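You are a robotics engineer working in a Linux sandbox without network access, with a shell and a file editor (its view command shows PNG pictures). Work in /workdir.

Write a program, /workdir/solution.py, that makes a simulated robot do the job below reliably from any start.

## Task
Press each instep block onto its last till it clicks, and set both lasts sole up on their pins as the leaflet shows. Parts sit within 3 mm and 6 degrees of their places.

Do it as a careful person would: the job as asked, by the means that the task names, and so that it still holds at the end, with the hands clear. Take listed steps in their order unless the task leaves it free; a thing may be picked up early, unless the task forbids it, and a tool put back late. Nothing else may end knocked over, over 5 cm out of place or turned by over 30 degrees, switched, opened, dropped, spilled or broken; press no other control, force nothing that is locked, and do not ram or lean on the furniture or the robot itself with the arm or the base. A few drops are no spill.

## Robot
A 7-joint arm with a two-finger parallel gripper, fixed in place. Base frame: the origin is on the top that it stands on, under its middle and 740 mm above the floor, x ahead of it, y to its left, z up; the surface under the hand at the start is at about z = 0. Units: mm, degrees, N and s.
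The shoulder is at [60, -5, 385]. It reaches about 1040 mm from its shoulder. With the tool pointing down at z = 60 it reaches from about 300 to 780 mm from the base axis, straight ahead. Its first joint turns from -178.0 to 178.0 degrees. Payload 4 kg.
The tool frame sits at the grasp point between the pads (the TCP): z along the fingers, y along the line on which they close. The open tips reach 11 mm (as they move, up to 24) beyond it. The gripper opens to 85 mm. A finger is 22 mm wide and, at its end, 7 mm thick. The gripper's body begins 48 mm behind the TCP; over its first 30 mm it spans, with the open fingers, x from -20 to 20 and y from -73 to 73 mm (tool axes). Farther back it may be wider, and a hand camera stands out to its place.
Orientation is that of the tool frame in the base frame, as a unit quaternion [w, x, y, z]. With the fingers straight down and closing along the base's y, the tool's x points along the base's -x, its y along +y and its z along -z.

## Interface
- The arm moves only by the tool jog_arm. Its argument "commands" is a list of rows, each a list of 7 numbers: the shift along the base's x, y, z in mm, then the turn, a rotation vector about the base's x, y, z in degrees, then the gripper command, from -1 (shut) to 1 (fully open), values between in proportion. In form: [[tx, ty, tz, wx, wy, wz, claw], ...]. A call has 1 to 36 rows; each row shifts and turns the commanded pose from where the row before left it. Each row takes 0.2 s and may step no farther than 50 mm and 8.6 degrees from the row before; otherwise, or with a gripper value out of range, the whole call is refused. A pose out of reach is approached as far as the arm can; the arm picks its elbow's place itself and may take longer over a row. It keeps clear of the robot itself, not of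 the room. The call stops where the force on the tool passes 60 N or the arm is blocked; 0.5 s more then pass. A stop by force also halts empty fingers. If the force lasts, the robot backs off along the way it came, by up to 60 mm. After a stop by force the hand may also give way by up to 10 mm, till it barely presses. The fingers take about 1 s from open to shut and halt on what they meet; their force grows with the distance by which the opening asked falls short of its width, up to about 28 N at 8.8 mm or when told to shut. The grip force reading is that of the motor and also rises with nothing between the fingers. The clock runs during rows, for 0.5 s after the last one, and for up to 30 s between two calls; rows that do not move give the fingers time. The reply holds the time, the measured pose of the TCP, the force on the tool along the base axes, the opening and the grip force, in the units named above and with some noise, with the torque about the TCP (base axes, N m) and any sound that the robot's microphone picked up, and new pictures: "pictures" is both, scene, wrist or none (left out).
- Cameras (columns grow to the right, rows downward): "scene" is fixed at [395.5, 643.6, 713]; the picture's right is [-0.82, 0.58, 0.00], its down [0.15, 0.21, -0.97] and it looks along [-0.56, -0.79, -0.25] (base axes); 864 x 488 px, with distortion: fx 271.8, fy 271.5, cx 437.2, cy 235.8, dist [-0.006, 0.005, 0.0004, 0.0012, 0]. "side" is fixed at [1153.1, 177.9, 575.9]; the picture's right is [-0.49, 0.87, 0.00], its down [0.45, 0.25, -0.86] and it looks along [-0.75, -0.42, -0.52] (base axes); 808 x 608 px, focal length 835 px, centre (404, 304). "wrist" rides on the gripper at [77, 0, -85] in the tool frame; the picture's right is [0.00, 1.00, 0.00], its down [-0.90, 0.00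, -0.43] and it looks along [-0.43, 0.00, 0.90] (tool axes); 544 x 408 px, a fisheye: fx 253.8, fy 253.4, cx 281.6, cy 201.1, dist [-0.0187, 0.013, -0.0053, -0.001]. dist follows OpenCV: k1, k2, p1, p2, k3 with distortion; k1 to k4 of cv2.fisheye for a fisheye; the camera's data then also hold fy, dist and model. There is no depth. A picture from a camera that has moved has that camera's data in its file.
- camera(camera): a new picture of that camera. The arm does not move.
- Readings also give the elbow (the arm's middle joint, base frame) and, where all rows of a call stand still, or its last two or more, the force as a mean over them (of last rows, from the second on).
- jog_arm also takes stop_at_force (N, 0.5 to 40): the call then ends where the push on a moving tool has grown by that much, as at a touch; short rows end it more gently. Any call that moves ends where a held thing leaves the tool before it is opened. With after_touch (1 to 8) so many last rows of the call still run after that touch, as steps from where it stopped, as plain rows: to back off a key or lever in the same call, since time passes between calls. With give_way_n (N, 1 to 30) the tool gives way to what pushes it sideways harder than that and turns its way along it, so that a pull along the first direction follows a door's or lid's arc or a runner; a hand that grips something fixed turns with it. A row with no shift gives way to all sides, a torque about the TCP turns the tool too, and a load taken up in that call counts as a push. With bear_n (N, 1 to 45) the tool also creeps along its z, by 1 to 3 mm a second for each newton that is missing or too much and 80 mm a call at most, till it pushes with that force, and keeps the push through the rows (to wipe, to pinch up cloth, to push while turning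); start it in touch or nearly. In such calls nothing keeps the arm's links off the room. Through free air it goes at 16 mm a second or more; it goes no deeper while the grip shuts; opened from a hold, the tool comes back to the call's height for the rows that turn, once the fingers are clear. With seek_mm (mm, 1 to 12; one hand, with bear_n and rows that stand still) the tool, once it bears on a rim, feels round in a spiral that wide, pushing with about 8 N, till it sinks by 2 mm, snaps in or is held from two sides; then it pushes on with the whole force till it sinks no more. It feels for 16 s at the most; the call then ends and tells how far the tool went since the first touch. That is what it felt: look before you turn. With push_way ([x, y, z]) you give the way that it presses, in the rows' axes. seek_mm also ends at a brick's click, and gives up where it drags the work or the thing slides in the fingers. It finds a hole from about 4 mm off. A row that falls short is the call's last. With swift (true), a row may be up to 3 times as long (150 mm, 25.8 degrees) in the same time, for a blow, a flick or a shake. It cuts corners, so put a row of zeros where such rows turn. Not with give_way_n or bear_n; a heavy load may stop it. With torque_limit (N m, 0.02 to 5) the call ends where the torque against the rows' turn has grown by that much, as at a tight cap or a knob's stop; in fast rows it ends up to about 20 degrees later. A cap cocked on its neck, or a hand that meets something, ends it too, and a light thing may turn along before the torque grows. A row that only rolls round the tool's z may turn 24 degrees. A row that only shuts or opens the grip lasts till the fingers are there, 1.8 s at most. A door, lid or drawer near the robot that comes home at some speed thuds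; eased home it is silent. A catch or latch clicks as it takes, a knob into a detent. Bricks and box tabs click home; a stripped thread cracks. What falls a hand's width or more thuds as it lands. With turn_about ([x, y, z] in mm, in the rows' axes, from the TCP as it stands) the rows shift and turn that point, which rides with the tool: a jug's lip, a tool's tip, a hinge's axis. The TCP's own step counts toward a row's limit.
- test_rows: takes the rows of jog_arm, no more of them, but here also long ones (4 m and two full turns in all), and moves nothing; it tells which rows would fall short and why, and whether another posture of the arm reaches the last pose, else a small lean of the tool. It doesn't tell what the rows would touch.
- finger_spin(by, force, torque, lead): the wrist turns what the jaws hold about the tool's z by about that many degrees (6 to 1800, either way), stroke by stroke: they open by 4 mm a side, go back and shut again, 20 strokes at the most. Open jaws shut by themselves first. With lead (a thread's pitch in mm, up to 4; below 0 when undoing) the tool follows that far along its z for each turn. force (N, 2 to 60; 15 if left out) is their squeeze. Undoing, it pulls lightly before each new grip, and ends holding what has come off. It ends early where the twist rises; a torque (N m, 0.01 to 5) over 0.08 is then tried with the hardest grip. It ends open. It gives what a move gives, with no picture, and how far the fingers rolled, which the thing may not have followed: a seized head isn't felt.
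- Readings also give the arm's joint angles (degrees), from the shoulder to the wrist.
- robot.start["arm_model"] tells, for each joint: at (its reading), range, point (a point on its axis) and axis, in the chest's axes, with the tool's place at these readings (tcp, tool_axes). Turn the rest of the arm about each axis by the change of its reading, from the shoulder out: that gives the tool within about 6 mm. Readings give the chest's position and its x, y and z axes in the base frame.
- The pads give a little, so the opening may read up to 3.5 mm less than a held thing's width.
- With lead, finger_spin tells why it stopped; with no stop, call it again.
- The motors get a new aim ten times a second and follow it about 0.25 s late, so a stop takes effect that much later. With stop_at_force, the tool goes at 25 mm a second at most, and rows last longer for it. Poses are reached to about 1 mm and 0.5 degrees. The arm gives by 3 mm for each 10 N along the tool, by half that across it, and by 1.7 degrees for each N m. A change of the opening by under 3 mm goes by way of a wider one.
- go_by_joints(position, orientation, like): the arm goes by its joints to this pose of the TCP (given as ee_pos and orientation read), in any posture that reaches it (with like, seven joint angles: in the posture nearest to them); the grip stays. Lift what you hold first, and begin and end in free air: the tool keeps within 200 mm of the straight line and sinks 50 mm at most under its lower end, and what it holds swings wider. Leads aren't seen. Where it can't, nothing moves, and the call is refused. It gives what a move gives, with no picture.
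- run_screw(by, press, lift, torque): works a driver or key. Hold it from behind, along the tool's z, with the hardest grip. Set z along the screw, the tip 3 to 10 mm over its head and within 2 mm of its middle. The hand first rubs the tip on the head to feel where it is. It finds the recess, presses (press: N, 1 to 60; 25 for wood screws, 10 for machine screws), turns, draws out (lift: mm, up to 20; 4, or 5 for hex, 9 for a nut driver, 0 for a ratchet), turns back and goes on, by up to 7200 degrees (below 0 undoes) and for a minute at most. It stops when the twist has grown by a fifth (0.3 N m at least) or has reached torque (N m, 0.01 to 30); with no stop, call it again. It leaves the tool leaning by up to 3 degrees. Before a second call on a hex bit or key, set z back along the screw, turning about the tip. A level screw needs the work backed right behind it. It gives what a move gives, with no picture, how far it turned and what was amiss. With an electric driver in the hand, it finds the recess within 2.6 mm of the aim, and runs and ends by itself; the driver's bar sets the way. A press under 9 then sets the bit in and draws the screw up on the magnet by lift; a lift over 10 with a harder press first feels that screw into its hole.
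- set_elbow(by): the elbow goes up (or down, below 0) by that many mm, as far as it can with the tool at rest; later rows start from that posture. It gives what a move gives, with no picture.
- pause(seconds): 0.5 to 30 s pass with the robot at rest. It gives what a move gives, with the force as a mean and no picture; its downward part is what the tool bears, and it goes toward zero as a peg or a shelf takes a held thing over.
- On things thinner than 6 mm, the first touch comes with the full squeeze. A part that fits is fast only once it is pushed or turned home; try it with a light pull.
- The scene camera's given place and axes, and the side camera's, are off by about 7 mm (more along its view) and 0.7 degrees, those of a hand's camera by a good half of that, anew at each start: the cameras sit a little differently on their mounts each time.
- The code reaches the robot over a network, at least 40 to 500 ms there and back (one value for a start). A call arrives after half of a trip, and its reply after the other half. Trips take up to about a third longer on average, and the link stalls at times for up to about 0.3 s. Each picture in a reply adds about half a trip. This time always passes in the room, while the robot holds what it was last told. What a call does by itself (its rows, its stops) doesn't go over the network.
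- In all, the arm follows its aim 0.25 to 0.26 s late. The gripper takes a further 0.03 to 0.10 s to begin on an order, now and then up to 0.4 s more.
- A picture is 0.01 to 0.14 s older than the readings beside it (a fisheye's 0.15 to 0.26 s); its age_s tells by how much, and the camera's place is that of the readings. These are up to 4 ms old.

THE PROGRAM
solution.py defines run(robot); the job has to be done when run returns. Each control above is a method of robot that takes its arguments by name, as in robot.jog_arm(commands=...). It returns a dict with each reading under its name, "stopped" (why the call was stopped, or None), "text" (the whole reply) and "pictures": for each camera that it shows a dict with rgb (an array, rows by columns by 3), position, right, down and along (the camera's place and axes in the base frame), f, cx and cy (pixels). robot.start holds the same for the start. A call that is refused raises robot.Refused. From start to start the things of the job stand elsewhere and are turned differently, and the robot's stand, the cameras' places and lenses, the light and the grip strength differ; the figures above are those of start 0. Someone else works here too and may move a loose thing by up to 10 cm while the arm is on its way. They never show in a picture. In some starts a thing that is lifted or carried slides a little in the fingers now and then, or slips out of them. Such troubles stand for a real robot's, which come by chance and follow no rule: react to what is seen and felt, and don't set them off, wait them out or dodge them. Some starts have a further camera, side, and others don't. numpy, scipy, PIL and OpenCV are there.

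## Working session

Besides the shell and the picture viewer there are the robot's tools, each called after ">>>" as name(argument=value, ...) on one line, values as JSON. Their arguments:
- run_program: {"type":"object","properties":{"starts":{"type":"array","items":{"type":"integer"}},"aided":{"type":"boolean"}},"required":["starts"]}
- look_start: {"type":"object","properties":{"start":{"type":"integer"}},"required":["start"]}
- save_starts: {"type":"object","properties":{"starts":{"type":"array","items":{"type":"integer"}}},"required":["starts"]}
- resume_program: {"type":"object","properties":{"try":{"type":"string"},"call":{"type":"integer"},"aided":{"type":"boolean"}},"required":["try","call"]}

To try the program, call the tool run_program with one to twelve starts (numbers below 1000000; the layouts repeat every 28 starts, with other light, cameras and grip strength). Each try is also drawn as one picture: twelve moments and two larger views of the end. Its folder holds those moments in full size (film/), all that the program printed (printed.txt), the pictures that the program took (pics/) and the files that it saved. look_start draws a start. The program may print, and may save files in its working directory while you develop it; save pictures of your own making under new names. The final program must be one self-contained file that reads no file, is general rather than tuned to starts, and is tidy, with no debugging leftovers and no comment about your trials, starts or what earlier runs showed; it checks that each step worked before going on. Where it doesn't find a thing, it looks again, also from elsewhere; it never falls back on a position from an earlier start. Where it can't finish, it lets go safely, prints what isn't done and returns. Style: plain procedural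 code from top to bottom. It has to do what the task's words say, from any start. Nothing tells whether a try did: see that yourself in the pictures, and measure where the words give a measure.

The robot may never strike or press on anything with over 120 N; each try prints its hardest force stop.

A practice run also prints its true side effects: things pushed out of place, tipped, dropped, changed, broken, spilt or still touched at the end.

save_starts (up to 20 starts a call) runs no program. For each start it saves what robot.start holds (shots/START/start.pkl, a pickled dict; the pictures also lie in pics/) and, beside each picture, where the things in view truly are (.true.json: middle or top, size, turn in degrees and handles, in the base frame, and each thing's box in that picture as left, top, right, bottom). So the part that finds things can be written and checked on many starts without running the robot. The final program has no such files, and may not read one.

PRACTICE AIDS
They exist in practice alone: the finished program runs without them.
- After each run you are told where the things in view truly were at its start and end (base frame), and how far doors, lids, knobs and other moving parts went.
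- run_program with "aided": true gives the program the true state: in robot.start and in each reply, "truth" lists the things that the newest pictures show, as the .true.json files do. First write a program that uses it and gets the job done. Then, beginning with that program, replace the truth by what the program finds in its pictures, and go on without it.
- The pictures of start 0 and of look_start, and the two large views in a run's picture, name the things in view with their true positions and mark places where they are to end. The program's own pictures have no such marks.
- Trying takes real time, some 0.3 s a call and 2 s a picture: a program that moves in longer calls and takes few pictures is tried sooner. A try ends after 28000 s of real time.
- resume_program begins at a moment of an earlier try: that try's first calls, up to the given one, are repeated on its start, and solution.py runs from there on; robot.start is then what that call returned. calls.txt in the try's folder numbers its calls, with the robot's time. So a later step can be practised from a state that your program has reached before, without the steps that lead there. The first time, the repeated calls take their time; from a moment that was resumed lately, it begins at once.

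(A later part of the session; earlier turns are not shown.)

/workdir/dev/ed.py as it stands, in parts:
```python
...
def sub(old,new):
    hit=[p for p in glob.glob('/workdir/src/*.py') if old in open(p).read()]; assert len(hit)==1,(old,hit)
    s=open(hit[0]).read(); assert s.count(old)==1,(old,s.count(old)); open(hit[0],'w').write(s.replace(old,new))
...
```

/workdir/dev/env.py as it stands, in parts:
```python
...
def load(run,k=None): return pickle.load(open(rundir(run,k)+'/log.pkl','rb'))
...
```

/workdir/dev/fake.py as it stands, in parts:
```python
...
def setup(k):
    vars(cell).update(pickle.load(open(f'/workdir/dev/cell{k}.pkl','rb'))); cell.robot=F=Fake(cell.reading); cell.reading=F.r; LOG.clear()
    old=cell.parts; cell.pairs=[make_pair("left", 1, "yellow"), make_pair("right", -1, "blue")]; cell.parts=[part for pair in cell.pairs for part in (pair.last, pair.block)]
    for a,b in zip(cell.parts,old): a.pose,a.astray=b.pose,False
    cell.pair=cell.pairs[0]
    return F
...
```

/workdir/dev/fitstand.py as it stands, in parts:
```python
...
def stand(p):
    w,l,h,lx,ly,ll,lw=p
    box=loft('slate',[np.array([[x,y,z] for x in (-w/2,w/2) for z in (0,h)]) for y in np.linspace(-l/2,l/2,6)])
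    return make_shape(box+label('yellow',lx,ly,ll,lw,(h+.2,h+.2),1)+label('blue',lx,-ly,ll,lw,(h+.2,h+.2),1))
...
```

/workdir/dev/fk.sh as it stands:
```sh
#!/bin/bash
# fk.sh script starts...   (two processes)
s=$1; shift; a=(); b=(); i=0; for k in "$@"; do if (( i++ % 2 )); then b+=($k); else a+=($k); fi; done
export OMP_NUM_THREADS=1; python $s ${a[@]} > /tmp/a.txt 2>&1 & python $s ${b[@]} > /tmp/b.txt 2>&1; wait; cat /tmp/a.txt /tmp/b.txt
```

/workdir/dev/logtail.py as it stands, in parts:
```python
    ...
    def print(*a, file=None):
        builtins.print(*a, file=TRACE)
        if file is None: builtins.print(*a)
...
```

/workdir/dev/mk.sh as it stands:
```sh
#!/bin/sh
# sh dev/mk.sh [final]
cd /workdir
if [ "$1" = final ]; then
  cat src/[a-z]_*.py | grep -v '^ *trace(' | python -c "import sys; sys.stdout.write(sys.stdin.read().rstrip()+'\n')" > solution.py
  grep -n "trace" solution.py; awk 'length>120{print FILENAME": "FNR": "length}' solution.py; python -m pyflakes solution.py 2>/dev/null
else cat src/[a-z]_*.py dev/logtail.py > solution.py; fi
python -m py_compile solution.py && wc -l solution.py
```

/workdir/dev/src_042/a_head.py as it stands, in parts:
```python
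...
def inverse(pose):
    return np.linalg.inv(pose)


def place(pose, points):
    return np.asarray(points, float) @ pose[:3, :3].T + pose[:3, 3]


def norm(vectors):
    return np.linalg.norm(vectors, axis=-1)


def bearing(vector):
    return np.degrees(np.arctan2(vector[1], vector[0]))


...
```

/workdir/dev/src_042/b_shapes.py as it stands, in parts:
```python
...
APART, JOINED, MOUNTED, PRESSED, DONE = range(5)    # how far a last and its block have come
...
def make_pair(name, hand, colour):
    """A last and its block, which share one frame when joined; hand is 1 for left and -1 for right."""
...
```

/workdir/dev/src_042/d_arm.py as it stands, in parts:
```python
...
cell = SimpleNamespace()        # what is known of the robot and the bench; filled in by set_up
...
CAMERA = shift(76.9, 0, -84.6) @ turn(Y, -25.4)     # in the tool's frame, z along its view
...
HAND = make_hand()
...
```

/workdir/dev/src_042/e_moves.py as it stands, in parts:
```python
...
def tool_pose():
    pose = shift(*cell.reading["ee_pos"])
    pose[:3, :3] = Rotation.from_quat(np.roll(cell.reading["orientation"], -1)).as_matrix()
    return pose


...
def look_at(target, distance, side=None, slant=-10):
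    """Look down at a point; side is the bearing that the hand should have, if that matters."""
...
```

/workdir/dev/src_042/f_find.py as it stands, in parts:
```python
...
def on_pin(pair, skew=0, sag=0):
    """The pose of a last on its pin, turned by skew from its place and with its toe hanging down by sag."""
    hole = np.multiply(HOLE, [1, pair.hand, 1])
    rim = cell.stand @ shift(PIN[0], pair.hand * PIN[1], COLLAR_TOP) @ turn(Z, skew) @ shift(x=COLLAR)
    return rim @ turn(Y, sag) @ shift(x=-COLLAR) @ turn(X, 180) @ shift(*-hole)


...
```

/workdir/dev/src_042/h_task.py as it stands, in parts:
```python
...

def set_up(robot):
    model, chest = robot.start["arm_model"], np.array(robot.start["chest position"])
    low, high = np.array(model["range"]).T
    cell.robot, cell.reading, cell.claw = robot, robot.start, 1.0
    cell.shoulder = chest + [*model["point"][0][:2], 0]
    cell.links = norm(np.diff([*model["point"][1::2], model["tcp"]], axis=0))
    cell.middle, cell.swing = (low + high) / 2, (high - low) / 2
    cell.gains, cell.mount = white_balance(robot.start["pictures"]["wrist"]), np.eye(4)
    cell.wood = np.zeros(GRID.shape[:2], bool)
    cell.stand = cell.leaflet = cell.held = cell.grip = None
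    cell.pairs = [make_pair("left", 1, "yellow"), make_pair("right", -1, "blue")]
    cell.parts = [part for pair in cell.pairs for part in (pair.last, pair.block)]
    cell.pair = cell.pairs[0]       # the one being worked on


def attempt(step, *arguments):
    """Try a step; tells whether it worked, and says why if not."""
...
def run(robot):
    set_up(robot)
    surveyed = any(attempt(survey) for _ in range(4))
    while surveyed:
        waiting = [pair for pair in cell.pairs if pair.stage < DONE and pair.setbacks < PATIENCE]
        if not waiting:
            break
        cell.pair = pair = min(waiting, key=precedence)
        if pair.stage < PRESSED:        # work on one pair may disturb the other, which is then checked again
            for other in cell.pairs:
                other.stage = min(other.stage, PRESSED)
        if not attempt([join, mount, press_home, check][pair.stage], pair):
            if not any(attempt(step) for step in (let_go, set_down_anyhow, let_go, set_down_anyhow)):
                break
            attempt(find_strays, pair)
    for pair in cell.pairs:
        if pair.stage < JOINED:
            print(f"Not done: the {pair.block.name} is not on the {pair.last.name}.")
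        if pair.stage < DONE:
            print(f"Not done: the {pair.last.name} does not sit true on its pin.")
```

```bash
cd /workdir; cat > dev/clear.py <<'E'
exec(open('/workdir/dev/env.py').read())
import re
for d in sorted(glob.glob(f'/workdir/runs/{int(sys.argv[1]):03d}_start*')):
    f=sorted(glob.glob(d+'/pics/*_wrist.json'))[-1]; j=json.load(open(f))
    C=np.eye(4); C[:3,3]=j['position']; C[:3,2]=j['along']; C[:3,1]=j['right']; C[:3,0]=-np.array(j['down'])
    T=C@inverse(CAMERA); k=int(d.split('start')[1])%28
    c=pickle.load(open(f'/workdir/dev/cell{k}.pkl','rb')); vars(cell).update(c)
    cell.pairs=[make_pair("left", 1, "yellow"), make_pair("right", -1, "blue")]
    P=np.concatenate([place(on_pin(p),p.whole.points) for p in cell.pairs])
    print(d[-5:],T[:3,3],'clear %.0f'%norm(place(T,HAND)[:,None]-P[::2]).min())
E
python dev/clear.py 42; cat dev/ed.py
```

```text
t7000 [ 486.62 -312.64  180.18] clear 51
t7001 [478.54 134.3  180.7 ] clear 48
t7002 [442.37  27.18 180.65] clear 47
t7003 [ 485.93 -260.76  180.28] clear 51
t7004 [ 576.82 -163.48  180.1 ] clear 47
t7005 [442.2   98.75 180.29] clear 47
t7006 [ 568.77 -311.58  191.4 ] clear 54
t7007 [ 333.79 -248.45  180.17] clear 40
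t7008 [ 340.52 -261.35  191.77] clear 54
t7009 [ 486.17 -311.78  179.86] clear 50
t7010 [323.38 -72.85 180.29] clear 45
t7011 [311.75 435.43 180.56] clear 51
import glob
def sub(old,new):
    hit=[p for p in glob.glob('/workdir/src/*.py') if old in open(p).read()]; assert len(hit)==1,(old,hit)
    s=open(hit[0]).read(); assert s.count(old)==1,(old,s.count(old)); open(hit[0],'w').write(s.replace(old,new))
def cut(a,b,new):
    hit=[p for p in glob.glob('/workdir/src/*.py') if a in open(p).read()]; assert len(hit)==1,(a,hit)
    s=open(hit[0]).read(); i=s.index(a); j=s.index(b,i+1) if b else len(s); open(hit[0],'w').write(s[:i]+new+s[j:])
```

```bash
cd /workdir; for k in 7004 7008; do echo == $k; cat runs/042_start$k/printed.txt | head; ls runs/042_start$k/pics | grep png | tr '\n' ' '; echo; head -150 runs/042_start$k/calls.txt | cut -c1-100 | awk '{printf "%s|", $0}'; echo; done
```

```text
== 7004
join: the hand was stopped: stopped in row 7: the force on the tool changed by as much as was asked; the commanded pose now lies on the row's line, as far along as the tool got
000_scene.png 000_side.png 000_wrist.png 001_wrist.png 004_wrist.png 009_wrist.png 014_wrist.png 018_wrist.png 028_wrist.png 032_wrist.png 036_wrist.png 042_wrist.png 050_wrist.png 060_wrist.png 071_wrist.png 083_wrist.png 099_wrist.png 111_wrist.png 120_wrist.png 124_wrist.png 134_wrist.png 143_wrist.png 154_wrist.png 164_wrist.png 179_wrist.png 190_wrist.png 199_wrist.png 213_wrist.png 239_wrist.png 243_wrist.png 247_wrist.png 250_wrist.png 
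1 1.4 s jog_arm|2 5.6 s go_by_joints|3 7.0 s jog_arm|4 11.0 s go_by_joints|5 13.5 s go_by_joints|6 15.8 s go_by_joints|7 17.3 s jog_arm|8 21.1 s go_by_joints|9 23.9 s go_by_joints|10 25.3 s jog_arm|11 29.4 s go_by_joints|12 32.9 s go_by_joints|13 34.4 s jog_arm|14 38.6 s go_by_joints|15 42.1 s go_by_joints|16 45.6 s go_by_joints|17 49.1 s go_by_joints|18 52.7 s go_by_joints|19 56.2 s go_by_joints|20 57.6 s jog_arm|21 61.0 s go_by_joints|22 63.8 s go_by_joints|23 65.2 s jog_arm|24 68.4 s go_by_joints|25 70.9 s go_by_joints|26 72.4 s jog_arm|27 86.8 s jog_arm|28 90.5 s go_by_joints|29 94.0 s go_by_joints|30 95.5 s jog_arm|31 98.8 s jog_arm|32 102.3 s jog_arm|33 104.7 s jog_arm|34 107.1 s jog_arm|35 109.9 s go_by_joints|36 111.4 s jog_arm|37 115.8 s go_by_joints|38 119.5 s go_by_joints|39 123.1 s go_by_joints|40 126.6 s go_by_joints|41 130.2 s go_by_joints|42 133.7 s go_by_joints|43 135.2 s jog_arm|44 161.5 s jog_arm|45 166.6 s go_by_joints|46 170.0 s go_by_joints|47 173.2 s go_by_joints|48 176.6 s go_by_joints|49 180.6 s go_by_joints|50 182.8 s go_by_joints|51 184.2 s jog_arm|52 187.5 s jog_arm|53 191.3 s jog_arm|54 193.0 s jog_arm|55 194.6 s jog_arm|56 196.2 s jog_arm|57 199.2 s jog_arm|58 201.6 s jog_arm|59 212.3 s jog_arm|60 213.5 s jog_arm|61 214.9 s jog_arm|62 218.0 s jog_arm|63 219.6 s jog_arm|64 221.3 s jog_arm|65 222.9 s jog_arm|66 225.0 s jog_arm|67 227.9 s jog_arm|68 231.6 s jog_arm|69 234.9 s jog_arm|70 236.7 s jog_arm|71 239.6 s go_by_joints|72 242.5 s go_by_joints|73 245.3 s go_by_joints|74 248.0 s go_by_joints|75 249.4 s jog_arm|76 252.7 s jog_arm|77 256.5 s jog_arm|78 258.1 s jog_arm|79 259.8 s jog_arm|80 261.5 s jog_arm|81 264.5 s jog_arm|82 266.7 s jog_arm|83 275.2 s jog_arm|84 279.3 s jog_arm|85 280.7 s jog_arm|86 283.0 s jog_arm|87 285.6 s jog_arm|88 287.3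 s jog_arm|89 288.9 s jog_arm|90 292.0 s jog_arm|91 294.9 s jog_arm|92 298.1 s jog_arm|93 299.5 s jog_arm|94 303.5 s jog_arm|95 307.0 s go_by_joints|96 308.5 s jog_arm|97 311.7 s jog_arm|98 315.4 s jog_arm|99 317.1 s jog_arm|100 318.8 s jog_arm|101 320.4 s jog_arm|102 323.4 s jog_arm|103 325.6 s jog_arm|104 333.3 s jog_arm|105 334.7 s jog_arm|106 337.0 s jog_arm|107 339.8 s jog_arm|108 341.4 s jog_arm|109 343.1 s jog_arm|110 345.9 s jog_arm|111 349.2 s jog_arm|112 352.4 s jog_arm|113 353.9 s jog_arm|114 363.5 s jog_arm|115 367.8 s go_by_joints|116 370.5 s go_by_joints|117 374.2 s go_by_joints|118 378.1 s go_by_joints|119 381.8 s go_by_joints|120 385.5 s go_by_joints|121 388.5 s go_by_joints|122 389.9 s jog_arm|123 393.2 s jog_arm|124 397.2 s jog_arm|125 398.9 s jog_arm|126 400.5 s jog_arm|127 402.2 s jog_arm|128 405.2 s jog_arm|129 407.4 s jog_arm|130 415.7 s jog_arm|131 417.2 s jog_arm|132 422.0 s jog_arm|133 423.7 s jog_arm|134 425.3 s jog_arm|135 427.2 s jog_arm|136 430.1 s jog_arm|137 436.4 s jog_arm|138 438.6 s jog_arm|139 440.3 s jog_arm|140 443.2 s jog_arm|141 445.5 s jog_arm|142 454.0 s jog_arm|143 455.3 s jog_arm|144 456.7 s jog_arm|145 459.0 s jog_arm|146 463.9 s jog_arm|147 467.1 s jog_arm|148 470.4 s jog_arm|149 479.6 s jog_arm|150 482.1 s go_by_joints|
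== 7008
join: the fingers missed the blue block
000_scene.png 000_side.png 000_wrist.png 001_wrist.png 003_wrist.png 007_wrist.png 011_wrist.png 021_wrist.png 027_wrist.png 031_wrist.png 036_wrist.png 041_wrist.png 051_wrist.png 060_wrist.png 069_wrist.png 078_wrist.png 093_wrist.png 108_wrist.png 111_wrist.png 116_wrist.png 128_wrist.png 131_wrist.png 134_wrist.png 141_wrist.png 146_wrist.png 157_wrist.png 160_wrist.png 166_wrist.png 173_wrist.png 184_wrist.png 192_wrist.png 200_wrist.png 206_wrist.png 215_wrist.png 230_wrist.png 245_wrist.png 252_wrist.png 264_wrist.png 285_wrist.png 288_wrist.png 293_wrist.png 297_wrist.png 
1 1.2 s jog_arm|2 3.2 s go_by_joints|3 4.3 s jog_arm|4 7.7 s go_by_joints|5 10.2 s go_by_joints|6 11.3 s jog_arm|7 14.4 s go_by_joints|8 16.8 s go_by_joints|9 17.9 s jog_arm|10 21.6 s go_by_joints|11 24.8 s go_by_joints|12 28.0 s go_by_joints|13 31.2 s go_by_joints|14 34.4 s go_by_joints|15 37.6 s go_by_joints|16 38.6 s jog_arm|17 41.9 s go_by_joints|18 44.7 s go_by_joints|19 48.0 s go_by_joints|20 49.1 s jog_arm|21 52.5 s go_by_joints|22 55.3 s go_by_joints|23 56.4 s jog_arm|24 59.9 s go_by_joints|25 62.8 s go_by_joints|26 65.7 s go_by_joints|27 66.8 s jog_arm|28 80.0 s jog_arm|29 82.6 s go_by_joints|30 85.1 s go_by_joints|31 86.2 s jog_arm|32 89.0 s jog_arm|33 92.5 s jog_arm|34 93.8 s jog_arm|35 96.5 s jog_arm|36 98.4 s jog_arm|37 103.5 s jog_arm|38 104.6 s jog_arm|39 106.6 s jog_arm|40 108.9 s jog_arm|41 110.2 s jog_arm|42 112.7 s jog_arm|43 115.6 s jog_arm|44 118.5 s jog_arm|45 119.6 s jog_arm|46 124.4 s jog_arm|47 127.6 s go_by_joints|48 130.0 s go_by_joints|49 132.7 s go_by_joints|50 135.0 s go_by_joints|51 136.1 s jog_arm|52 138.8 s jog_arm|53 142.3 s jog_arm|54 143.6 s jog_arm|55 146.3 s jog_arm|56 148.2 s jog_arm|57 154.3 s jog_arm|58 155.5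 s jog_arm|59 157.9 s jog_arm|60 159.2 s jog_arm|61 160.5 s jog_arm|62 162.3 s jog_arm|63 164.8 s jog_arm|64 167.9 s jog_arm|65 171.7 s jog_arm|66 173.1 s jog_arm|67 175.7 s go_by_joints|68 178.3 s go_by_joints|69 181.1 s go_by_joints|70 182.7 s go_by_joints|71 183.8 s jog_arm|72 186.6 s jog_arm|73 190.0 s jog_arm|74 191.3 s jog_arm|75 192.6 s jog_arm|76 193.9 s jog_arm|77 196.0 s jog_arm|78 203.0 s jog_arm|79 206.3 s jog_arm|80 209.4 s jog_arm|81 212.1 s go_by_joints|82 214.3 s go_by_joints|83 215.4 s jog_arm|84 219.2 s go_by_joints|85 222.7 s go_by_joints|86 223.9 s jog_arm|87 230.6 s jog_arm|88 233.4 s go_by_joints|89 236.2 s go_by_joints|90 237.3 s jog_arm|91 240.0 s jog_arm|92 243.4 s jog_arm|93 244.7 s jog_arm|94 246.0 s jog_arm|95 249.1 s jog_arm|96 250.6 s jog_arm|97 253.7 s jog_arm|98 256.9 s jog_arm|99 260.5 s go_by_joints|100 261.6 s jog_arm|101 265.2 s go_by_joints|102 268.2 s go_by_joints|103 269.4 s jog_arm|104 274.1 s go_by_joints|105 275.1 s jog_arm|106 278.9 s go_by_joints|107 282.1 s go_by_joints|108 285.3 s go_by_joints|109 288.6 s go_by_joints|110 292.0 s go_by_joints|111 293.1 s jog_arm|112 321.9 s jog_arm|113 324.9 s go_by_joints|114 327.7 s go_by_joints|115 328.8 s jog_arm|116 331.6 s jog_arm|117 335.1 s jog_arm|118 336.4 s jog_arm|119 337.7 s jog_arm|120 340.9 s jog_arm|121 344.5 s jog_arm|122 346.4 s jog_arm|123 348.2 s jog_arm|124 350.3 s go_by_joints|125 351.4 s jog_arm|126 354.5 s go_by_joints|127 357.2 s go_by_joints|128 358.4 s jog_arm|129 363.9 s jog_arm|130 367.0 s go_by_joints|131 369.9 s go_by_joints|132 372.9 s go_by_joints|133 374.0 s jog_arm|134 376.7 s jog_arm|135 380.1 s jog_arm|136 383.0 s jog_arm|137 384.9 s jog_arm|138 391.2 s jog_arm|139 392.3 s jog_arm|140 394.7 s jog_arm|141 396.0 s jog_arm|142 397.9 s jog_arm|143 400.6 s jog_arm|144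 404.1 s jog_arm|145 406.6 s jog_arm|146 410.0 s go_by_joints|147 413.3 s go_by_joints|148 416.5 s go_by_joints|149 417.5 s jog_arm|150 420.3 s jog_arm|
```

View /workdir/runs/042_start7004/film.png

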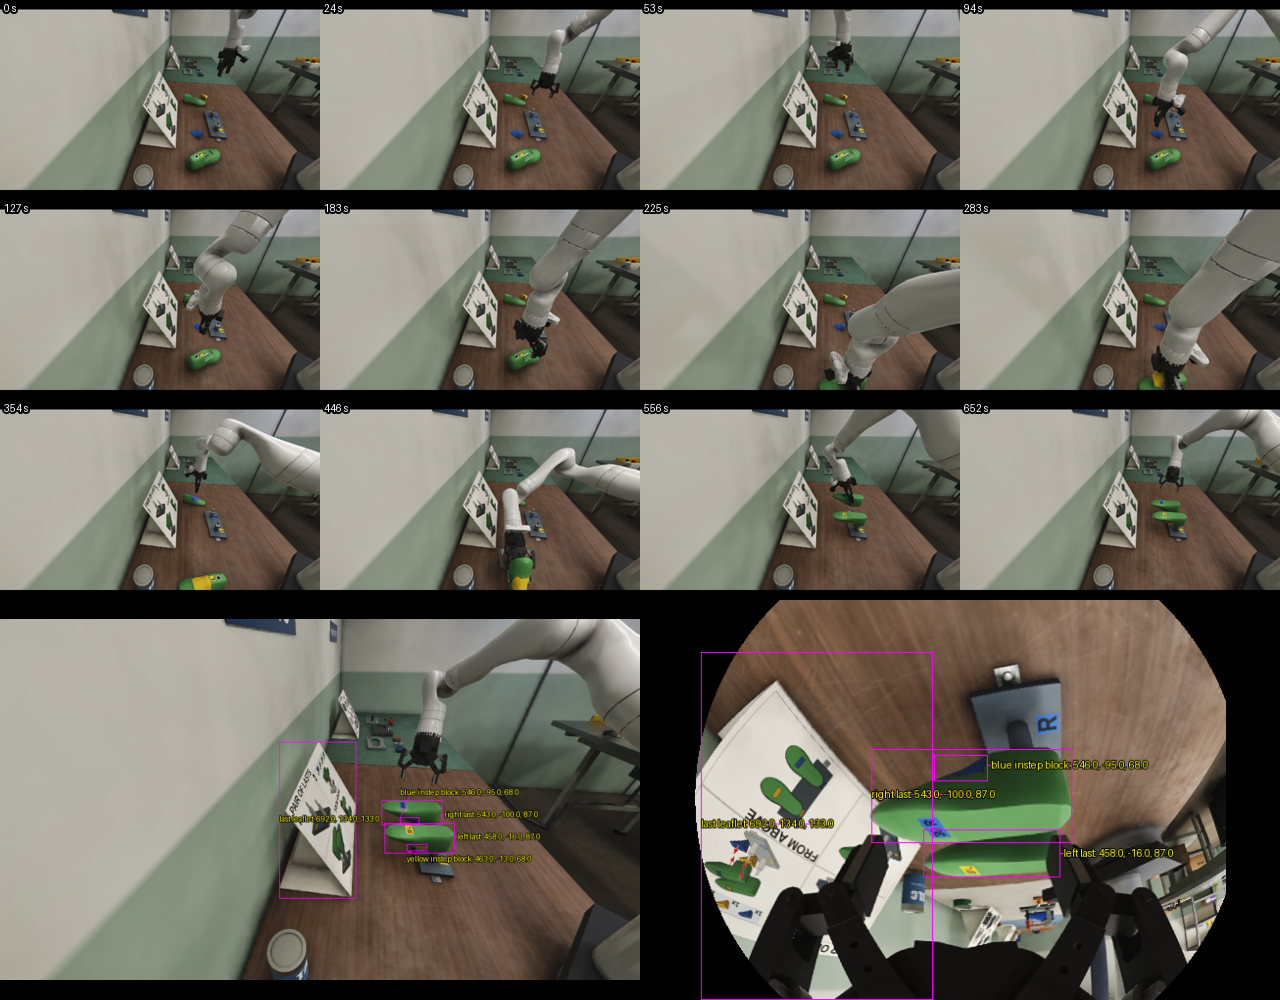

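```bash
cd /workdir; python - <<'E'
import cv2,numpy as np
def row(k,ids):
    o=[]
    for i in ids:
        im=cv2.imread(f'runs/042_start{k}/pics/{i:03d}_wrist.png'); cv2.putText(im,f'{k}:{i}',(5,20),0,.7,(0,255,255),2); o.append(im)
    return np.hstack(o)
cv2.imwrite('v/a.png',np.vstack([row(7004,[36,42,50]),row(7008,[93,108,111])]))
E
```

```text
(no output)
```

View /workdir/v/a.png

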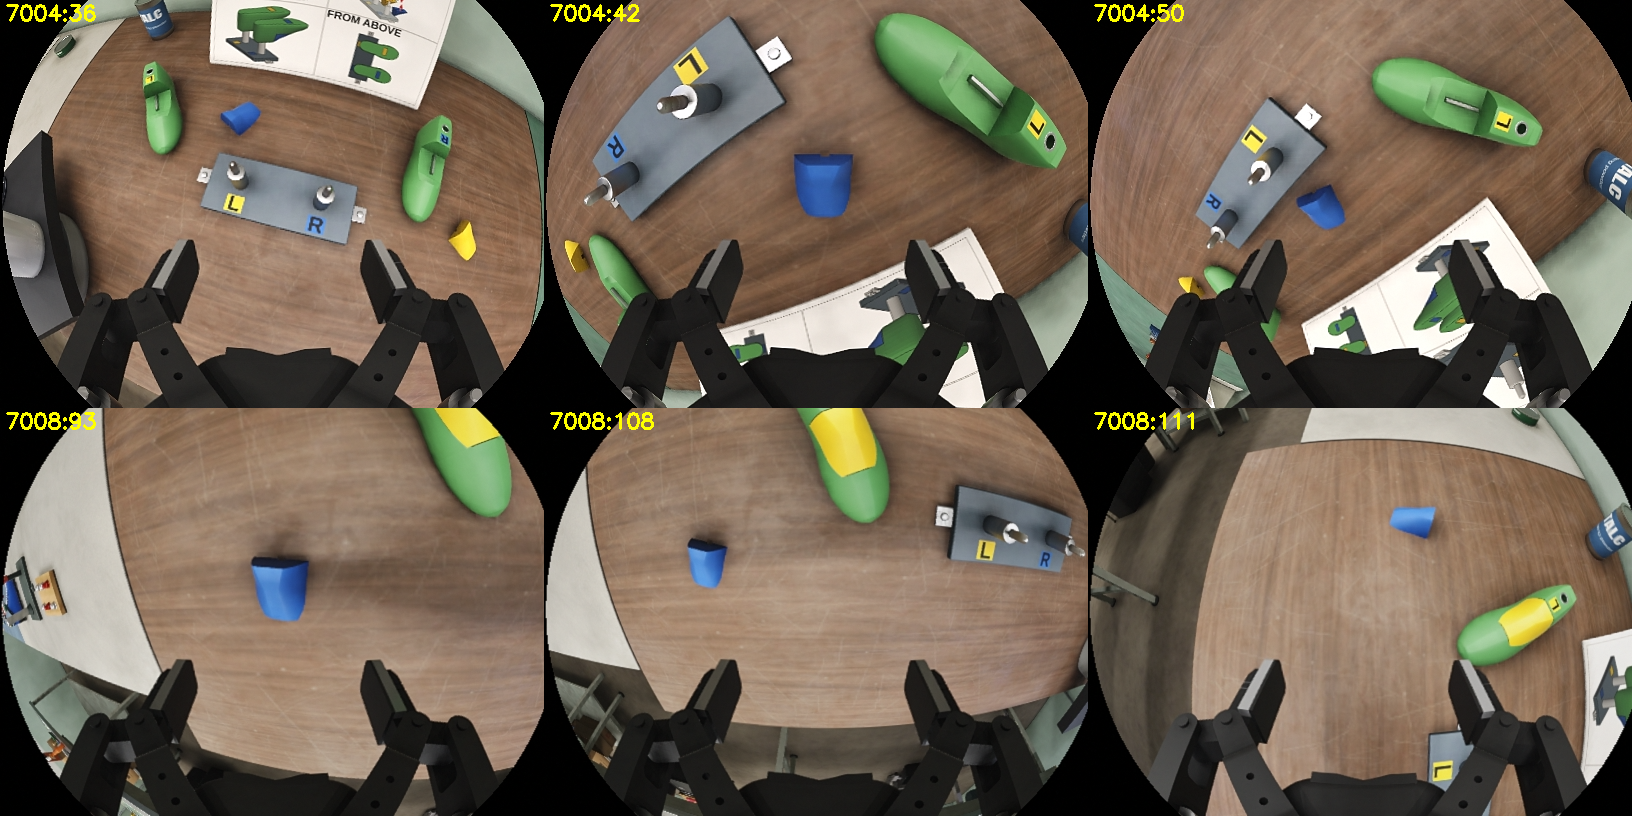

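```bash
cd /workdir; python - <<'E'
exec(open('dev/ed.py').read())
sub('''def set_up(robot):
''','''def withdraw():
    """Raise the open hand well clear of the work, to where it overlooks the stand."""
    look_at(cell.stand[:3, 3], 480)


def set_up(robot):
''')
sub('''        if not waiting:
            break
        cell.pair = pair''','''        if not waiting:
            attempt(withdraw)
            break
        cell.pair = pair''')
E
cat > dev/w1.py <<'E'
exec(open('/workdir/dev/fake.py').read().split("if __name__")[0])
for k in map(int,sys.argv[1:]):
    F=setup(k); out=[]
    for p in cell.pairs: p.stage=DONE; p.last.shape=p.whole; p.last.pose=on_pin(p); p.block.pose=None
    P=np.concatenate([place(on_pin(p),p.whole.points) for p in cell.pairs])
    for p in cell.pairs:
        outside=bearing(cell.stand[:, X]) - 90 * p.hand
        look_at(on_pin(p)[:3, 3], 230, outside); look_at(place(on_pin(p), p.last.shape.middle), 220, outside, -55)
        ok=attempt(withdraw); out.append((ok,int(norm(place(tool_pose(),HAND)[:,None]-P[::2]).min())))
    print(k,out,flush=True)
E
bash dev/fk.sh dev/w1.py $(seq 0 27) 2>&1 | sort -n; sh dev/mk.sh final
```

```text
0 [(True, 225), (True, 225)]
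1 [(True, 225), (True, 225)]
2 [(True, 225), (True, 225)]
3 [(True, 225), (True, 225)]
4 [(True, 225), (True, 225)]
5 [(True, 225), (True, 225)]
6 [(True, 225), (True, 225)]
7 [(True, 225), (True, 225)]
8 [(True, 225), (True, 225)]
9 [(True, 225), (True, 225)]
10 [(True, 225), (True, 225)]
11 [(True, 225), (True, 225)]
12 [(True, 225), (True, 225)]
13 [(True, 225), (True, 225)]
14 [(True, 225), (True, 225)]
15 [(True, 225), (True, 225)]
16 [(True, 225), (True, 225)]
17 [(True, 225), (True, 225)]
18 [(True, 225), (True, 225)]
19 [(True, 225), (True, 225)]
20 [(True, 225), (True, 225)]
21 [(True, 225), (True, 225)]
22 [(True, 225), (True, 225)]
23 [(True, 225), (True, 225)]
24 [(True, 225), (True, 225)]
25 [(True, 225), (True, 225)]
26 [(True, 225), (True, 225)]
27 [(True, 225), (True, 225)]
1815 solution.py
```

>>> run_program(starts=[7012,7013,7014,7015,7016,7017,7018,7019,7020,7021,7022,7023], aided=false)

```text
start 7012: the program ran to its end; ended at 2015 s after 733 calls; force stops 0; side effects: none; picture: runs/043_start7012/film.png
truly, at the start (base frame, mm): left last middle [474.0, 240.0, 34.0], turned -152.0 degrees; right last middle [191.0, -230.0, 34.0], turned -172.0 degrees; yellow instep block middle [361.0, -107.0, 16.0], turned 76.0 degrees; blue instep block middle [733.0, 214.0, 16.0], turned 21.0 degrees; last leaflet middle [575.0, -179.0, 133.0], turned -140.0 degrees
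truly, at the end (base frame, mm): left last middle [480.0, 38.0, 87.0], turned 46.0 degrees; right last middle [395.0, -47.0, 87.0], turned 45.0 degrees; yellow instep block middle [483.0, 33.0, 68.0], turned 46.0 degrees; blue instep block middle [400.0, -50.0, 68.0], turned 45.0 degrees; last leaflet middle [575.0, -179.0, 133.0], turned -140.0 degrees
join: the yellow block slipped out of the fingers
join: the blue block slipped out of the fingers
join: the yellow block slipped out of the fingers
mount: the right last cannot be made out in the fingers
let_go: the right last slipped out of the fingers
mount: the yellow block popped off its last
let_go: the yellow block clicked onto its last
mount: the right last slipped out of the fingers
mount: the left last slipped out of the fingers
mount: the left last slid in the fingers
mount: the left last slipped out of the fingers
mount: the left last slipped out of the fingers
mount: the left last slipped out of the fingers
mount: the left last slipped out of the fingers
mount: the left last slipped out of the fingers
mount: the yellow block popped off its last
join: the yellow block clicked onto its last

start 7013: the program ran to its end; ended at 850 s after 323 calls; force stops 0; side effects: none; picture: runs/043_start7013/film.png
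truly, at the start (base frame, mm): left last middle [539.0, 8.0, 34.0], turned -173.0 degrees; right last middle [375.0, -131.0, 34.0], turned 118.0 degrees; yellow instep block middle [182.0, -281.0, 16.0], turned -55.0 degrees; blue instep block middle [736.0, 343.0, 16.0], turned 143.0 degrees
truly, at the end (base frame, mm): left last middle [515.0, 73.0, 87.0], turned 46.0 degrees; right last middle [431.0, -11.0, 87.0], turned 45.0 degrees; yellow instep block middle [518.0, 68.0, 68.0], turned 46.0 degrees; blue instep block middle [435.0, -15.0, 68.0], turned 45.0 degrees; last leaflet middle [664.0, -162.0, 133.0], turned -135.0 degrees
mount: the left last slipped out of the fingers
mount: the right last slipped out of the fingers
mount: the right last slipped out of the fingers

start 7014: the program ran to its end; ended at 589 s after 203 calls; force stops 0; side effects: none; picture: runs/043_start7014/film.png
truly, at the start (base frame, mm): left last middle [275.0, 663.0, 34.0], turned -92.0 degrees; right last middle [333.0, 370.0, 34.0], turned -34.0 degrees; yellow instep block middle [41.0, 310.0, 16.0], turned -82.0 degrees; blue instep block middle [549.0, 607.0, 16.0], turned -2.0 degrees
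truly, at the end (base frame, mm): left last middle [337.0, 461.0, 87.0], turned 45.0 degrees; right last middle [253.0, 377.0, 87.0], turned 45.0 degrees; yellow instep block middle [340.0, 456.0, 68.0], turned 45.0 degrees; blue instep block middle [258.0, 374.0, 68.0], turned 45.0 degrees; last leaflet middle [489.0, 252.0, 133.0], turned -133.0 degrees

start 7015: the program ran to its end; ended at 604 s after 212 calls; force stops 0; side effects: none; picture: runs/043_start7015/film.png
truly, at the start (base frame, mm): left last middle [329.0, 593.0, 34.0], turned 75.0 degrees; right last middle [357.0, 267.0, 34.0], turned 154.0 degrees; yellow instep block middle [387.0, 110.0, 16.0], turned -51.0 degrees; blue instep block middle [285.0, 722.0, 16.0], turned -107.0 degrees
truly, at the end (base frame, mm): left last middle [313.0, 466.0, 87.0], turned 90.0 degrees; right last middle [313.0, 347.0, 87.0], turned 90.0 degrees; yellow instep block middle [318.0, 465.0, 68.0], turned 90.0 degrees; blue instep block middle [318.0, 348.0, 68.0], turned 91.0 degrees; last leaflet middle [581.0, 421.0, 133.0], turned -89.0 degrees
join: the right last is no longer where it was

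start 7016: the program ran to its end; ended at 525 s after 211 calls; force stops 0; side effects: none; picture: runs/043_start7016/film.png
truly, at the start (base frame, mm): left last middle [633.0, 313.0, 34.0], turned 131.0 degrees; right last middle [491.0, 27.0, 34.0], turned -17.0 degrees; yellow instep block middle [196.0, -221.0, 16.0], turned 178.0 degrees; blue instep block middle [723.0, 503.0, 16.0], turned -13.0 degrees
truly, at the end (base frame, mm): left last middle [515.0, 144.0, 87.0], turned 46.0 degrees; right last middle [431.0, 59.0, 87.0], turned 45.0 degrees; yellow instep block middle [518.0, 139.0, 68.0], turned 46.0 degrees; blue instep block middle [435.0, 56.0, 68.0], turned 46.0 degrees; last leaflet middle [692.0, -52.0, 133.0], turned -134.0 degrees

start 7017: the program ran to its end; ended at 897 s after 327 calls; force stops 0; side effects: none; picture: runs/043_start7017/film.png
truly, at the start (base frame, mm): left last middle [256.0, 497.0, 34.0], turned 100.0 degrees; right last middle [392.0, 149.0, 34.0], turned -164.0 degrees; yellow instep block middle [461.0, -100.0, 16.0], turned 153.0 degrees; blue instep block middle [366.0, 617.0, 16.0], turned -10.0 degrees; last leaflet middle [564.0, 398.0, 133.0], turned -90.0 degrees; sealed talc tin middle [595.0, 705.0, 60.0], turned -78.0 degrees
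truly, at the end (base frame, mm): left last middle [313.0, 366.0, 87.0], turned 90.0 degrees; right last middle [313.0, 246.0, 87.0], turned 90.0 degrees; yellow instep block middle [318.0, 365.0, 68.0], turned 90.0 degrees; blue instep block middle [318.0, 247.0, 68.0], turned 90.0 degrees; last leaflet middle [564.0, 398.0, 133.0], turned -90.0 degrees
join: the blue block slipped out of the fingers
mount: the yellow block popped off its last
let_go: the left last slipped out of the fingers
mount: the left last slipped out of the fingers

start 7018: the program ran to its end; ended at 582 s after 202 calls; force stops 0; side effects: none; picture: runs/043_start7018/film.png
truly, at the start (base frame, mm): left last middle [602.0, 193.0, 34.0], turned -84.0 degrees; right last middle [355.0, -115.0, 34.0], turned -115.0 degrees; yellow instep block middle [205.0, -216.0, 16.0], turned -54.0 degrees; blue instep block middle [664.0, 341.0, 16.0], turned 29.0 degrees; last leaflet middle [605.0, -196.0, 133.0], turned -133.0 degrees
truly, at the end (base frame, mm): left last middle [515.0, 73.0, 87.0], turned 45.0 degrees; right last middle [431.0, -11.0, 87.0], turned 45.0 degrees; yellow instep block middle [518.0, 68.0, 68.0], turned 45.0 degrees; blue instep block middle [435.0, -15.0, 68.0], turned 46.0 degrees; last leaflet middle [605.0, -196.0, 133.0], turned -133.0 degrees

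start 7019: the program ran to its end; ended at 699 s after 235 calls; force stops 0; side effects: none; picture: runs/043_start7019/film.png
truly, at the start (base frame, mm): left last middle [611.0, -325.0, 34.0], turned -52.0 degrees; right last middle [354.0, -329.0, 34.0], turned -126.0 degrees; yellow instep block middle [137.0, -254.0, 16.0], turned 128.0 degrees; blue instep block middle [807.0, -285.0, 16.0], turned 143.0 degrees; last leaflet middle [455.0, -534.0, 133.0], turned 180.0 degrees
truly, at the end (base frame, mm): left last middle [515.0, -263.0, 87.0], turned 0.0 degrees; right last middle [396.0, -263.0, 87.0], turned 0.0 degrees; yellow instep block middle [514.0, -268.0, 68.0], turned 0.0 degrees; blue instep block middle [397.0, -268.0, 68.0], turned 0.0 degrees; last leaflet middle [455.0, -534.0, 133.0], turned 180.0 degrees
join: the fingers missed the blue block
join: the yellow block slipped out of the fingers
mount: the right last slipped out of the fingers

start 7020: the program ran to its end; ended at 1019 s after 363 calls; force stops 0; side effects: none; picture: runs/043_start7020/film.png
truly, at the start (base frame, mm): left last middle [260.0, 265.0, 34.0], turned 166.0 degrees; right last middle [639.0, 373.0, 34.0], turned -131.0 degrees; yellow instep block middle [766.0, 188.0, 16.0], turned 28.0 degrees; blue instep block middle [87.0, 274.0, 16.0], turned 132.0 degrees; last leaflet middle [495.0, 584.0, 133.0], turned 0.0 degrees
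truly, at the end (base frame, mm): left last middle [436.0, 313.0, 87.0], turned 180.0 degrees; right last middle [555.0, 313.0, 87.0], turned -180.0 degrees; yellow instep block middle [437.0, 318.0, 68.0], turned 180.0 degrees; blue instep block middle [553.0, 318.0, 68.0], turned -180.0 degrees; last leaflet middle [495.0, 586.0, 133.0], turned 0.0 degrees
join: the hand was stopped: stopped in row 4: the force on the tool changed by as much as was asked; the commanded pose now lies on the row's line, as far along as the tool got
join: the right last slipped out of the fingers
join: the right last slipped out of the fingers
mount: the left last slipped out of the fingers
mount: the right last slipped out of the fingers
find_strays: the right last has dropped onto its pin
check: the right last sat 28 degrees askew and has been turned

start 7021: the program ran to its end; ended at 490 s after 193 calls; force stops 0; side effects: none; picture: runs/043_start7021/film.png
truly, at the start (base frame, mm): left last middle [701.0, 279.0, 34.0], turned 29.0 degrees; right last middle [324.0, 18.0, 34.0], turned -89.0 degrees; yellow instep block middle [638.0, 66.0, 16.0], turned -79.0 degrees; blue instep block middle [758.0, 454.0, 16.0], turned -96.0 degrees; last leaflet middle [754.0, -63.0, 133.0], turned -134.0 degrees
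truly, at the end (base frame, mm): left last middle [621.0, 179.0, 87.0], turned 45.0 degrees; right last middle [537.0, 95.0, 87.0], turned 46.0 degrees; yellow instep block middle [624.0, 174.0, 68.0], turned 45.0 degrees; blue instep block middle [542.0, 92.0, 68.0], turned 46.0 degrees; last leaflet middle [754.0, -63.0, 133.0], turned -134.0 degrees

start 7022: the program ran to its end; ended at 420 s after 156 calls; force stops 0; side effects: none; picture: runs/043_start7022/film.png
truly, at the start (base frame, mm): left last middle [541.0, 104.0, 34.0], turned 12.0 degrees; right last middle [251.0, -250.0, 34.0], turned -94.0 degrees; yellow instep block middle [73.0, -354.0, 16.0], turned -138.0 degrees; blue instep block middle [665.0, 209.0, 16.0], turned -95.0 degrees; last leaflet middle [555.0, -268.0, 133.0], turned -135.0 degrees
truly, at the end (base frame, mm): left last middle [408.0, -34.0, 87.0], turned 45.0 degrees; right last middle [323.0, -119.0, 87.0], turned 45.0 degrees; yellow instep block middle [411.0, -39.0, 68.0], turned 45.0 degrees; blue instep block middle [328.0, -122.0, 68.0], turned 45.0 degrees; last leaflet middle [555.0, -268.0, 133.0], turned -135.0 degrees

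start 7023: the program ran to its end; ended at 871 s after 332 calls; force stops 0; side effects: none; picture: runs/043_start7023/film.png
truly, at the start (base frame, mm): left last middle [255.0, 560.0, 34.0], turned 66.0 degrees; right last middle [378.0, 127.0, 34.0], turned 142.0 degrees; yellow instep block middle [298.0, -68.0, 16.0], turned 179.0 degrees; blue instep block middle [137.0, 681.0, 16.0], turned 178.0 degrees
truly, at the end (base frame, mm): left last middle [313.0, 366.0, 87.0], turned 91.0 degrees; right last middle [313.0, 246.0, 87.0], turned 90.0 degrees; yellow instep block middle [318.0, 365.0, 68.0], turned 91.0 degrees; blue instep block middle [318.0, 247.0, 68.0], turned 90.0 degrees; last leaflet middle [578.0, 361.0, 133.0], turned -90.0 degrees
join: the blue block slipped out of the fingers
join: the yellow block slipped out of the fingers
join: the blue block slipped out of the fingers
mount: the blue block popped off its last
mount: the right last cannot be brought to its pin
```

```bash
cd /workdir; cmp solution.py runs/043_start7023/solution.py && echo same; cp -r src dev/src_043; cp solution.py dev/solution_043.py; python - <<'E'
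import cv2,numpy as np,glob
ims=[]
for d in sorted(glob.glob('runs/043_start*')):
    im=cv2.imread(sorted(glob.glob(d+'/pics/*_wrist.png'))[-1])[40:300,100:460]
    im=np.ascontiguousarray(im); cv2.putText(im,d[-4:],(5,20),0,.7,(0,255,255),2); ims.append(im)
cv2.imwrite('v/a.png',np.vstack([np.hstack(ims[i:i+4]) for i in range(0,12,4)]))
E
grep -c "Not done" runs/043_start*/printed.txt; ls start0/pics; cat shots/0/pics/*.true.json | head -c 2500
```

```text
same
runs/043_start7012/printed.txt:0
runs/043_start7013/printed.txt:0
runs/043_start7014/printed.txt:0
runs/043_start7015/printed.txt:0
runs/043_start7016/printed.txt:0
runs/043_start7017/printed.txt:0
runs/043_start7018/printed.txt:0
runs/043_start7019/printed.txt:0
runs/043_start7020/printed.txt:0
runs/043_start7021/printed.txt:0
runs/043_start7022/printed.txt:0
runs/043_start7023/printed.txt:0
000_scene.json
000_scene.png
000_side.json
000_side.png
000_wrist.json
000_wrist.png
{"time_s": 0.0, "things": [{"name": "left last", "centre": [606.0, -241.0, 34.0], "size": [68.0, 181.0, 69.0], "yaw": 42.0, "tilt": 0, "foot_top_z": [0.0, 69.0], "box": [158, 406, 222, 450]}, {"name": "right last", "centre": [76.0, -513.0, 34.0], "size": [68.0, 181.0, 69.0], "yaw": 45.0, "tilt": 0, "foot_top_z": [0.0, 69.0], "box": [331, 311, 369, 331]}, {"name": "yellow instep block", "centre": [346.0, -360.0, 16.0], "size": [50.0, 57.0, 32.0], "yaw": -105.0, "tilt": 0, "foot_top_z": [0.0, 32.0], "box": [281, 359, 300, 375]}, {"name": "blue instep block", "centre": [747.0, -210.0, 16.0], "size": [50.0, 57.0, 32.0], "yaw": -176.0, "tilt": 0, "foot_top_z": [0.0, 32.0], "box": [90, 465, 127, 493]}]}{"time_s": 0.0, "things": [{"name": "left last", "centre": [606.0, -241.0, 34.0], "size": [68.0, 181.0, 69.0], "yaw": 42.0, "tilt": 0, "foot_top_z":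 [0.0, 69.0], "box": [212, 383, 391, 465]}, {"name": "right last", "centre": [76.0, -513.0, 34.0], "size": [68.0, 181.0, 69.0], "yaw": 45.0, "tilt": 0, "foot_top_z": [0.0, 69.0], "box": [310, 166, 407, 215]}, {"name": "yellow instep block", "centre": [346.0, -360.0, 16.0], "size": [50.0, 57.0, 32.0], "yaw": -105.0, "tilt": 0, "foot_top_z": [0.0, 32.0], "box": [319, 271, 372, 314]}, {"name": "blue instep block", "centre": [747.0, -210.0, 16.0], "size": [50.0, 57.0, 32.0], "yaw": -176.0, "tilt": 0, "foot_top_z": [0.0, 32.0], "box": [207, 516, 286, 570]}]}{"time_s": 0.0, "things": [{"name": "left last", "centre": [606.0, -241.0, 34.0], "size": [68.0, 181.0, 69.0], "yaw": 42.0, "tilt": 0, "foot_top_z": [0.0, 69.0], "box": [210, 143, 288, 221]}, {"name": "right last", "centre": [76.0, -513.0, 34.0], "size": [68.0, 181.0, 69.0], "yaw": 45.0, "tilt": 0, "foot_top_z": [0.0, 69.0], "box": [62, -60, 149, 8]}, {"name": "yellow instep block", "centre": [346.0, -360.0, 16.0], "size": [50.0, 57.0, 32.0], "yaw": -105.0, "tilt": 0, "foot_top_z": [0.0, 32.0], "box": [166, 25, 200, 66]}, {"name": "blue instep block", "centre": [747.0, -210.0, 16.0], "size": [50.0, 57.0, 32.0], "yaw": -176.0, "tilt": 0, "foot_top_z": [0.0, 32.0], "box": [253, 226, 280, 249]}]}
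```

View /workdir/v/a.png

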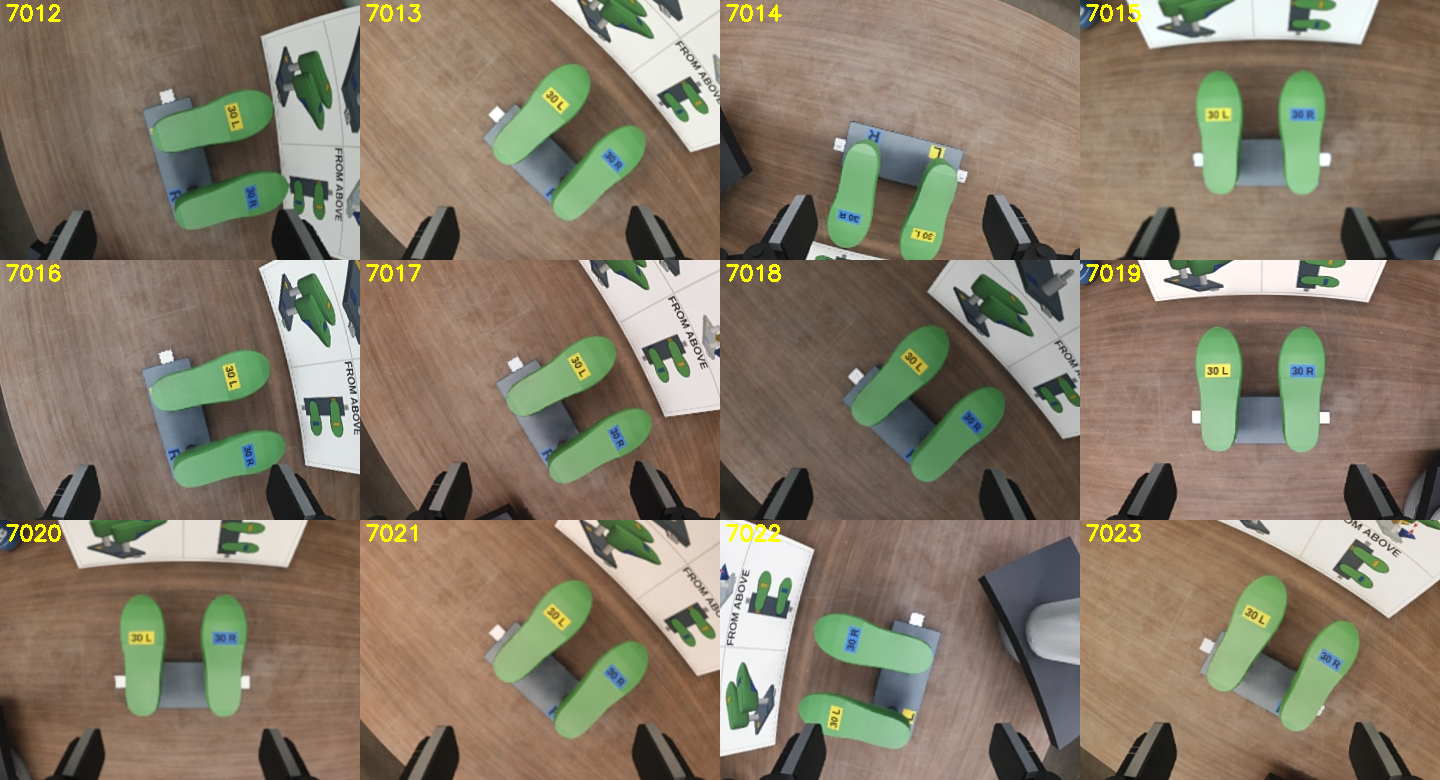

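View /workdir/runs/043_start7020/film.png

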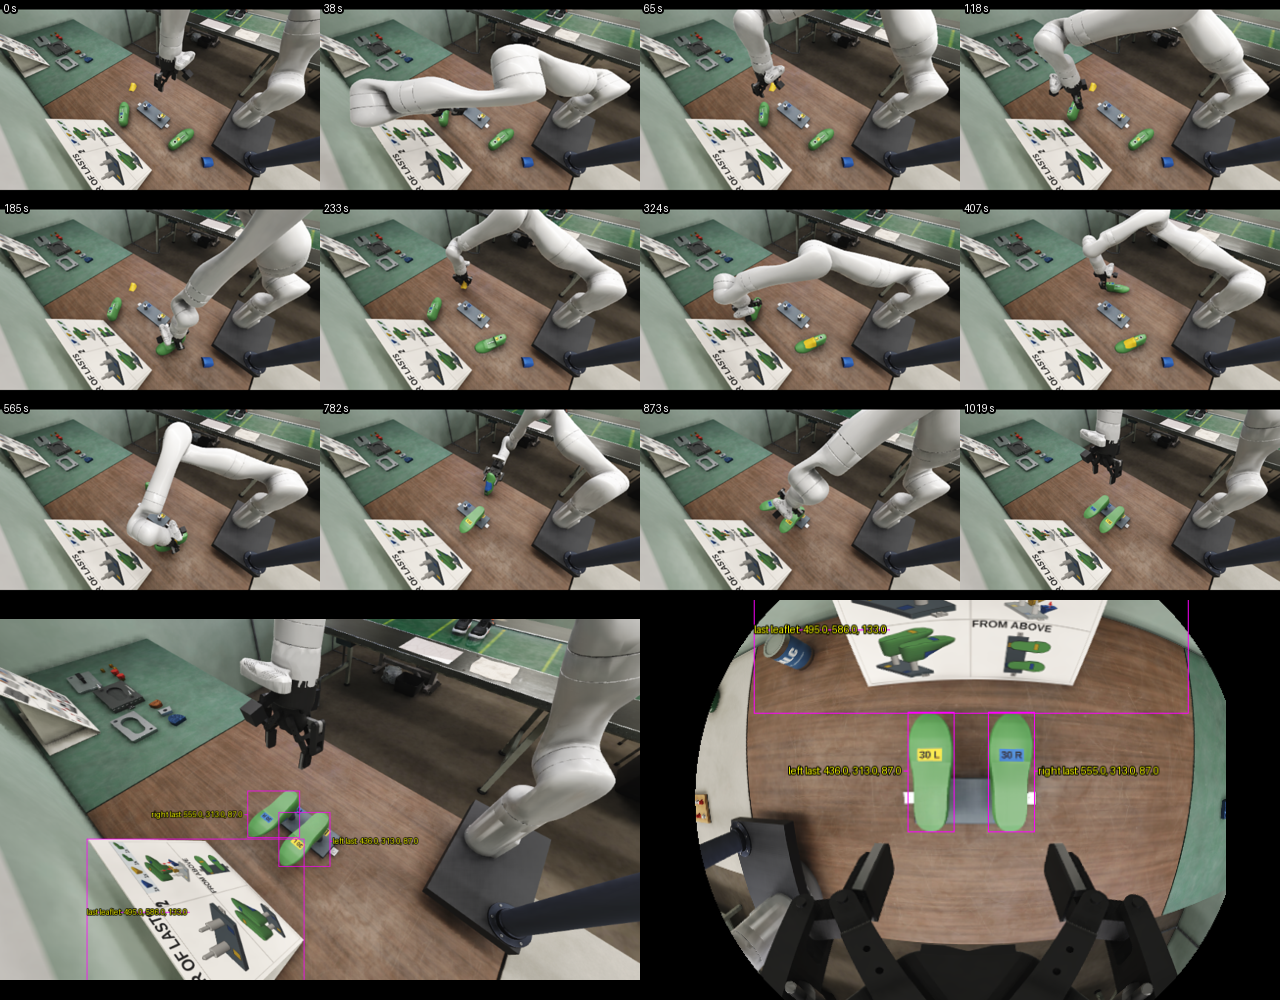

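```bash
cd /workdir; python - <<'E'
import cv2,numpy as np,glob
fs=sorted(glob.glob('runs/043_start7020/pics/*_wrist.png')); print(len(fs))
ims=[]
for f in fs[6:]:
    im=cv2.resize(cv2.imread(f),(240,180),interpolation=cv2.INTER_AREA); cv2.putText(im,f[-13:-10],(3,16),0,.55,(0,255,255),2); ims.append(im)
ims+= [ims[0]*0]*(-len(ims)%8)
cv2.imwrite('v/b.png',np.vstack([np.hstack(ims[i:i+8]) for i in range(0,len(ims),8)]))
E
```

```text
60
```

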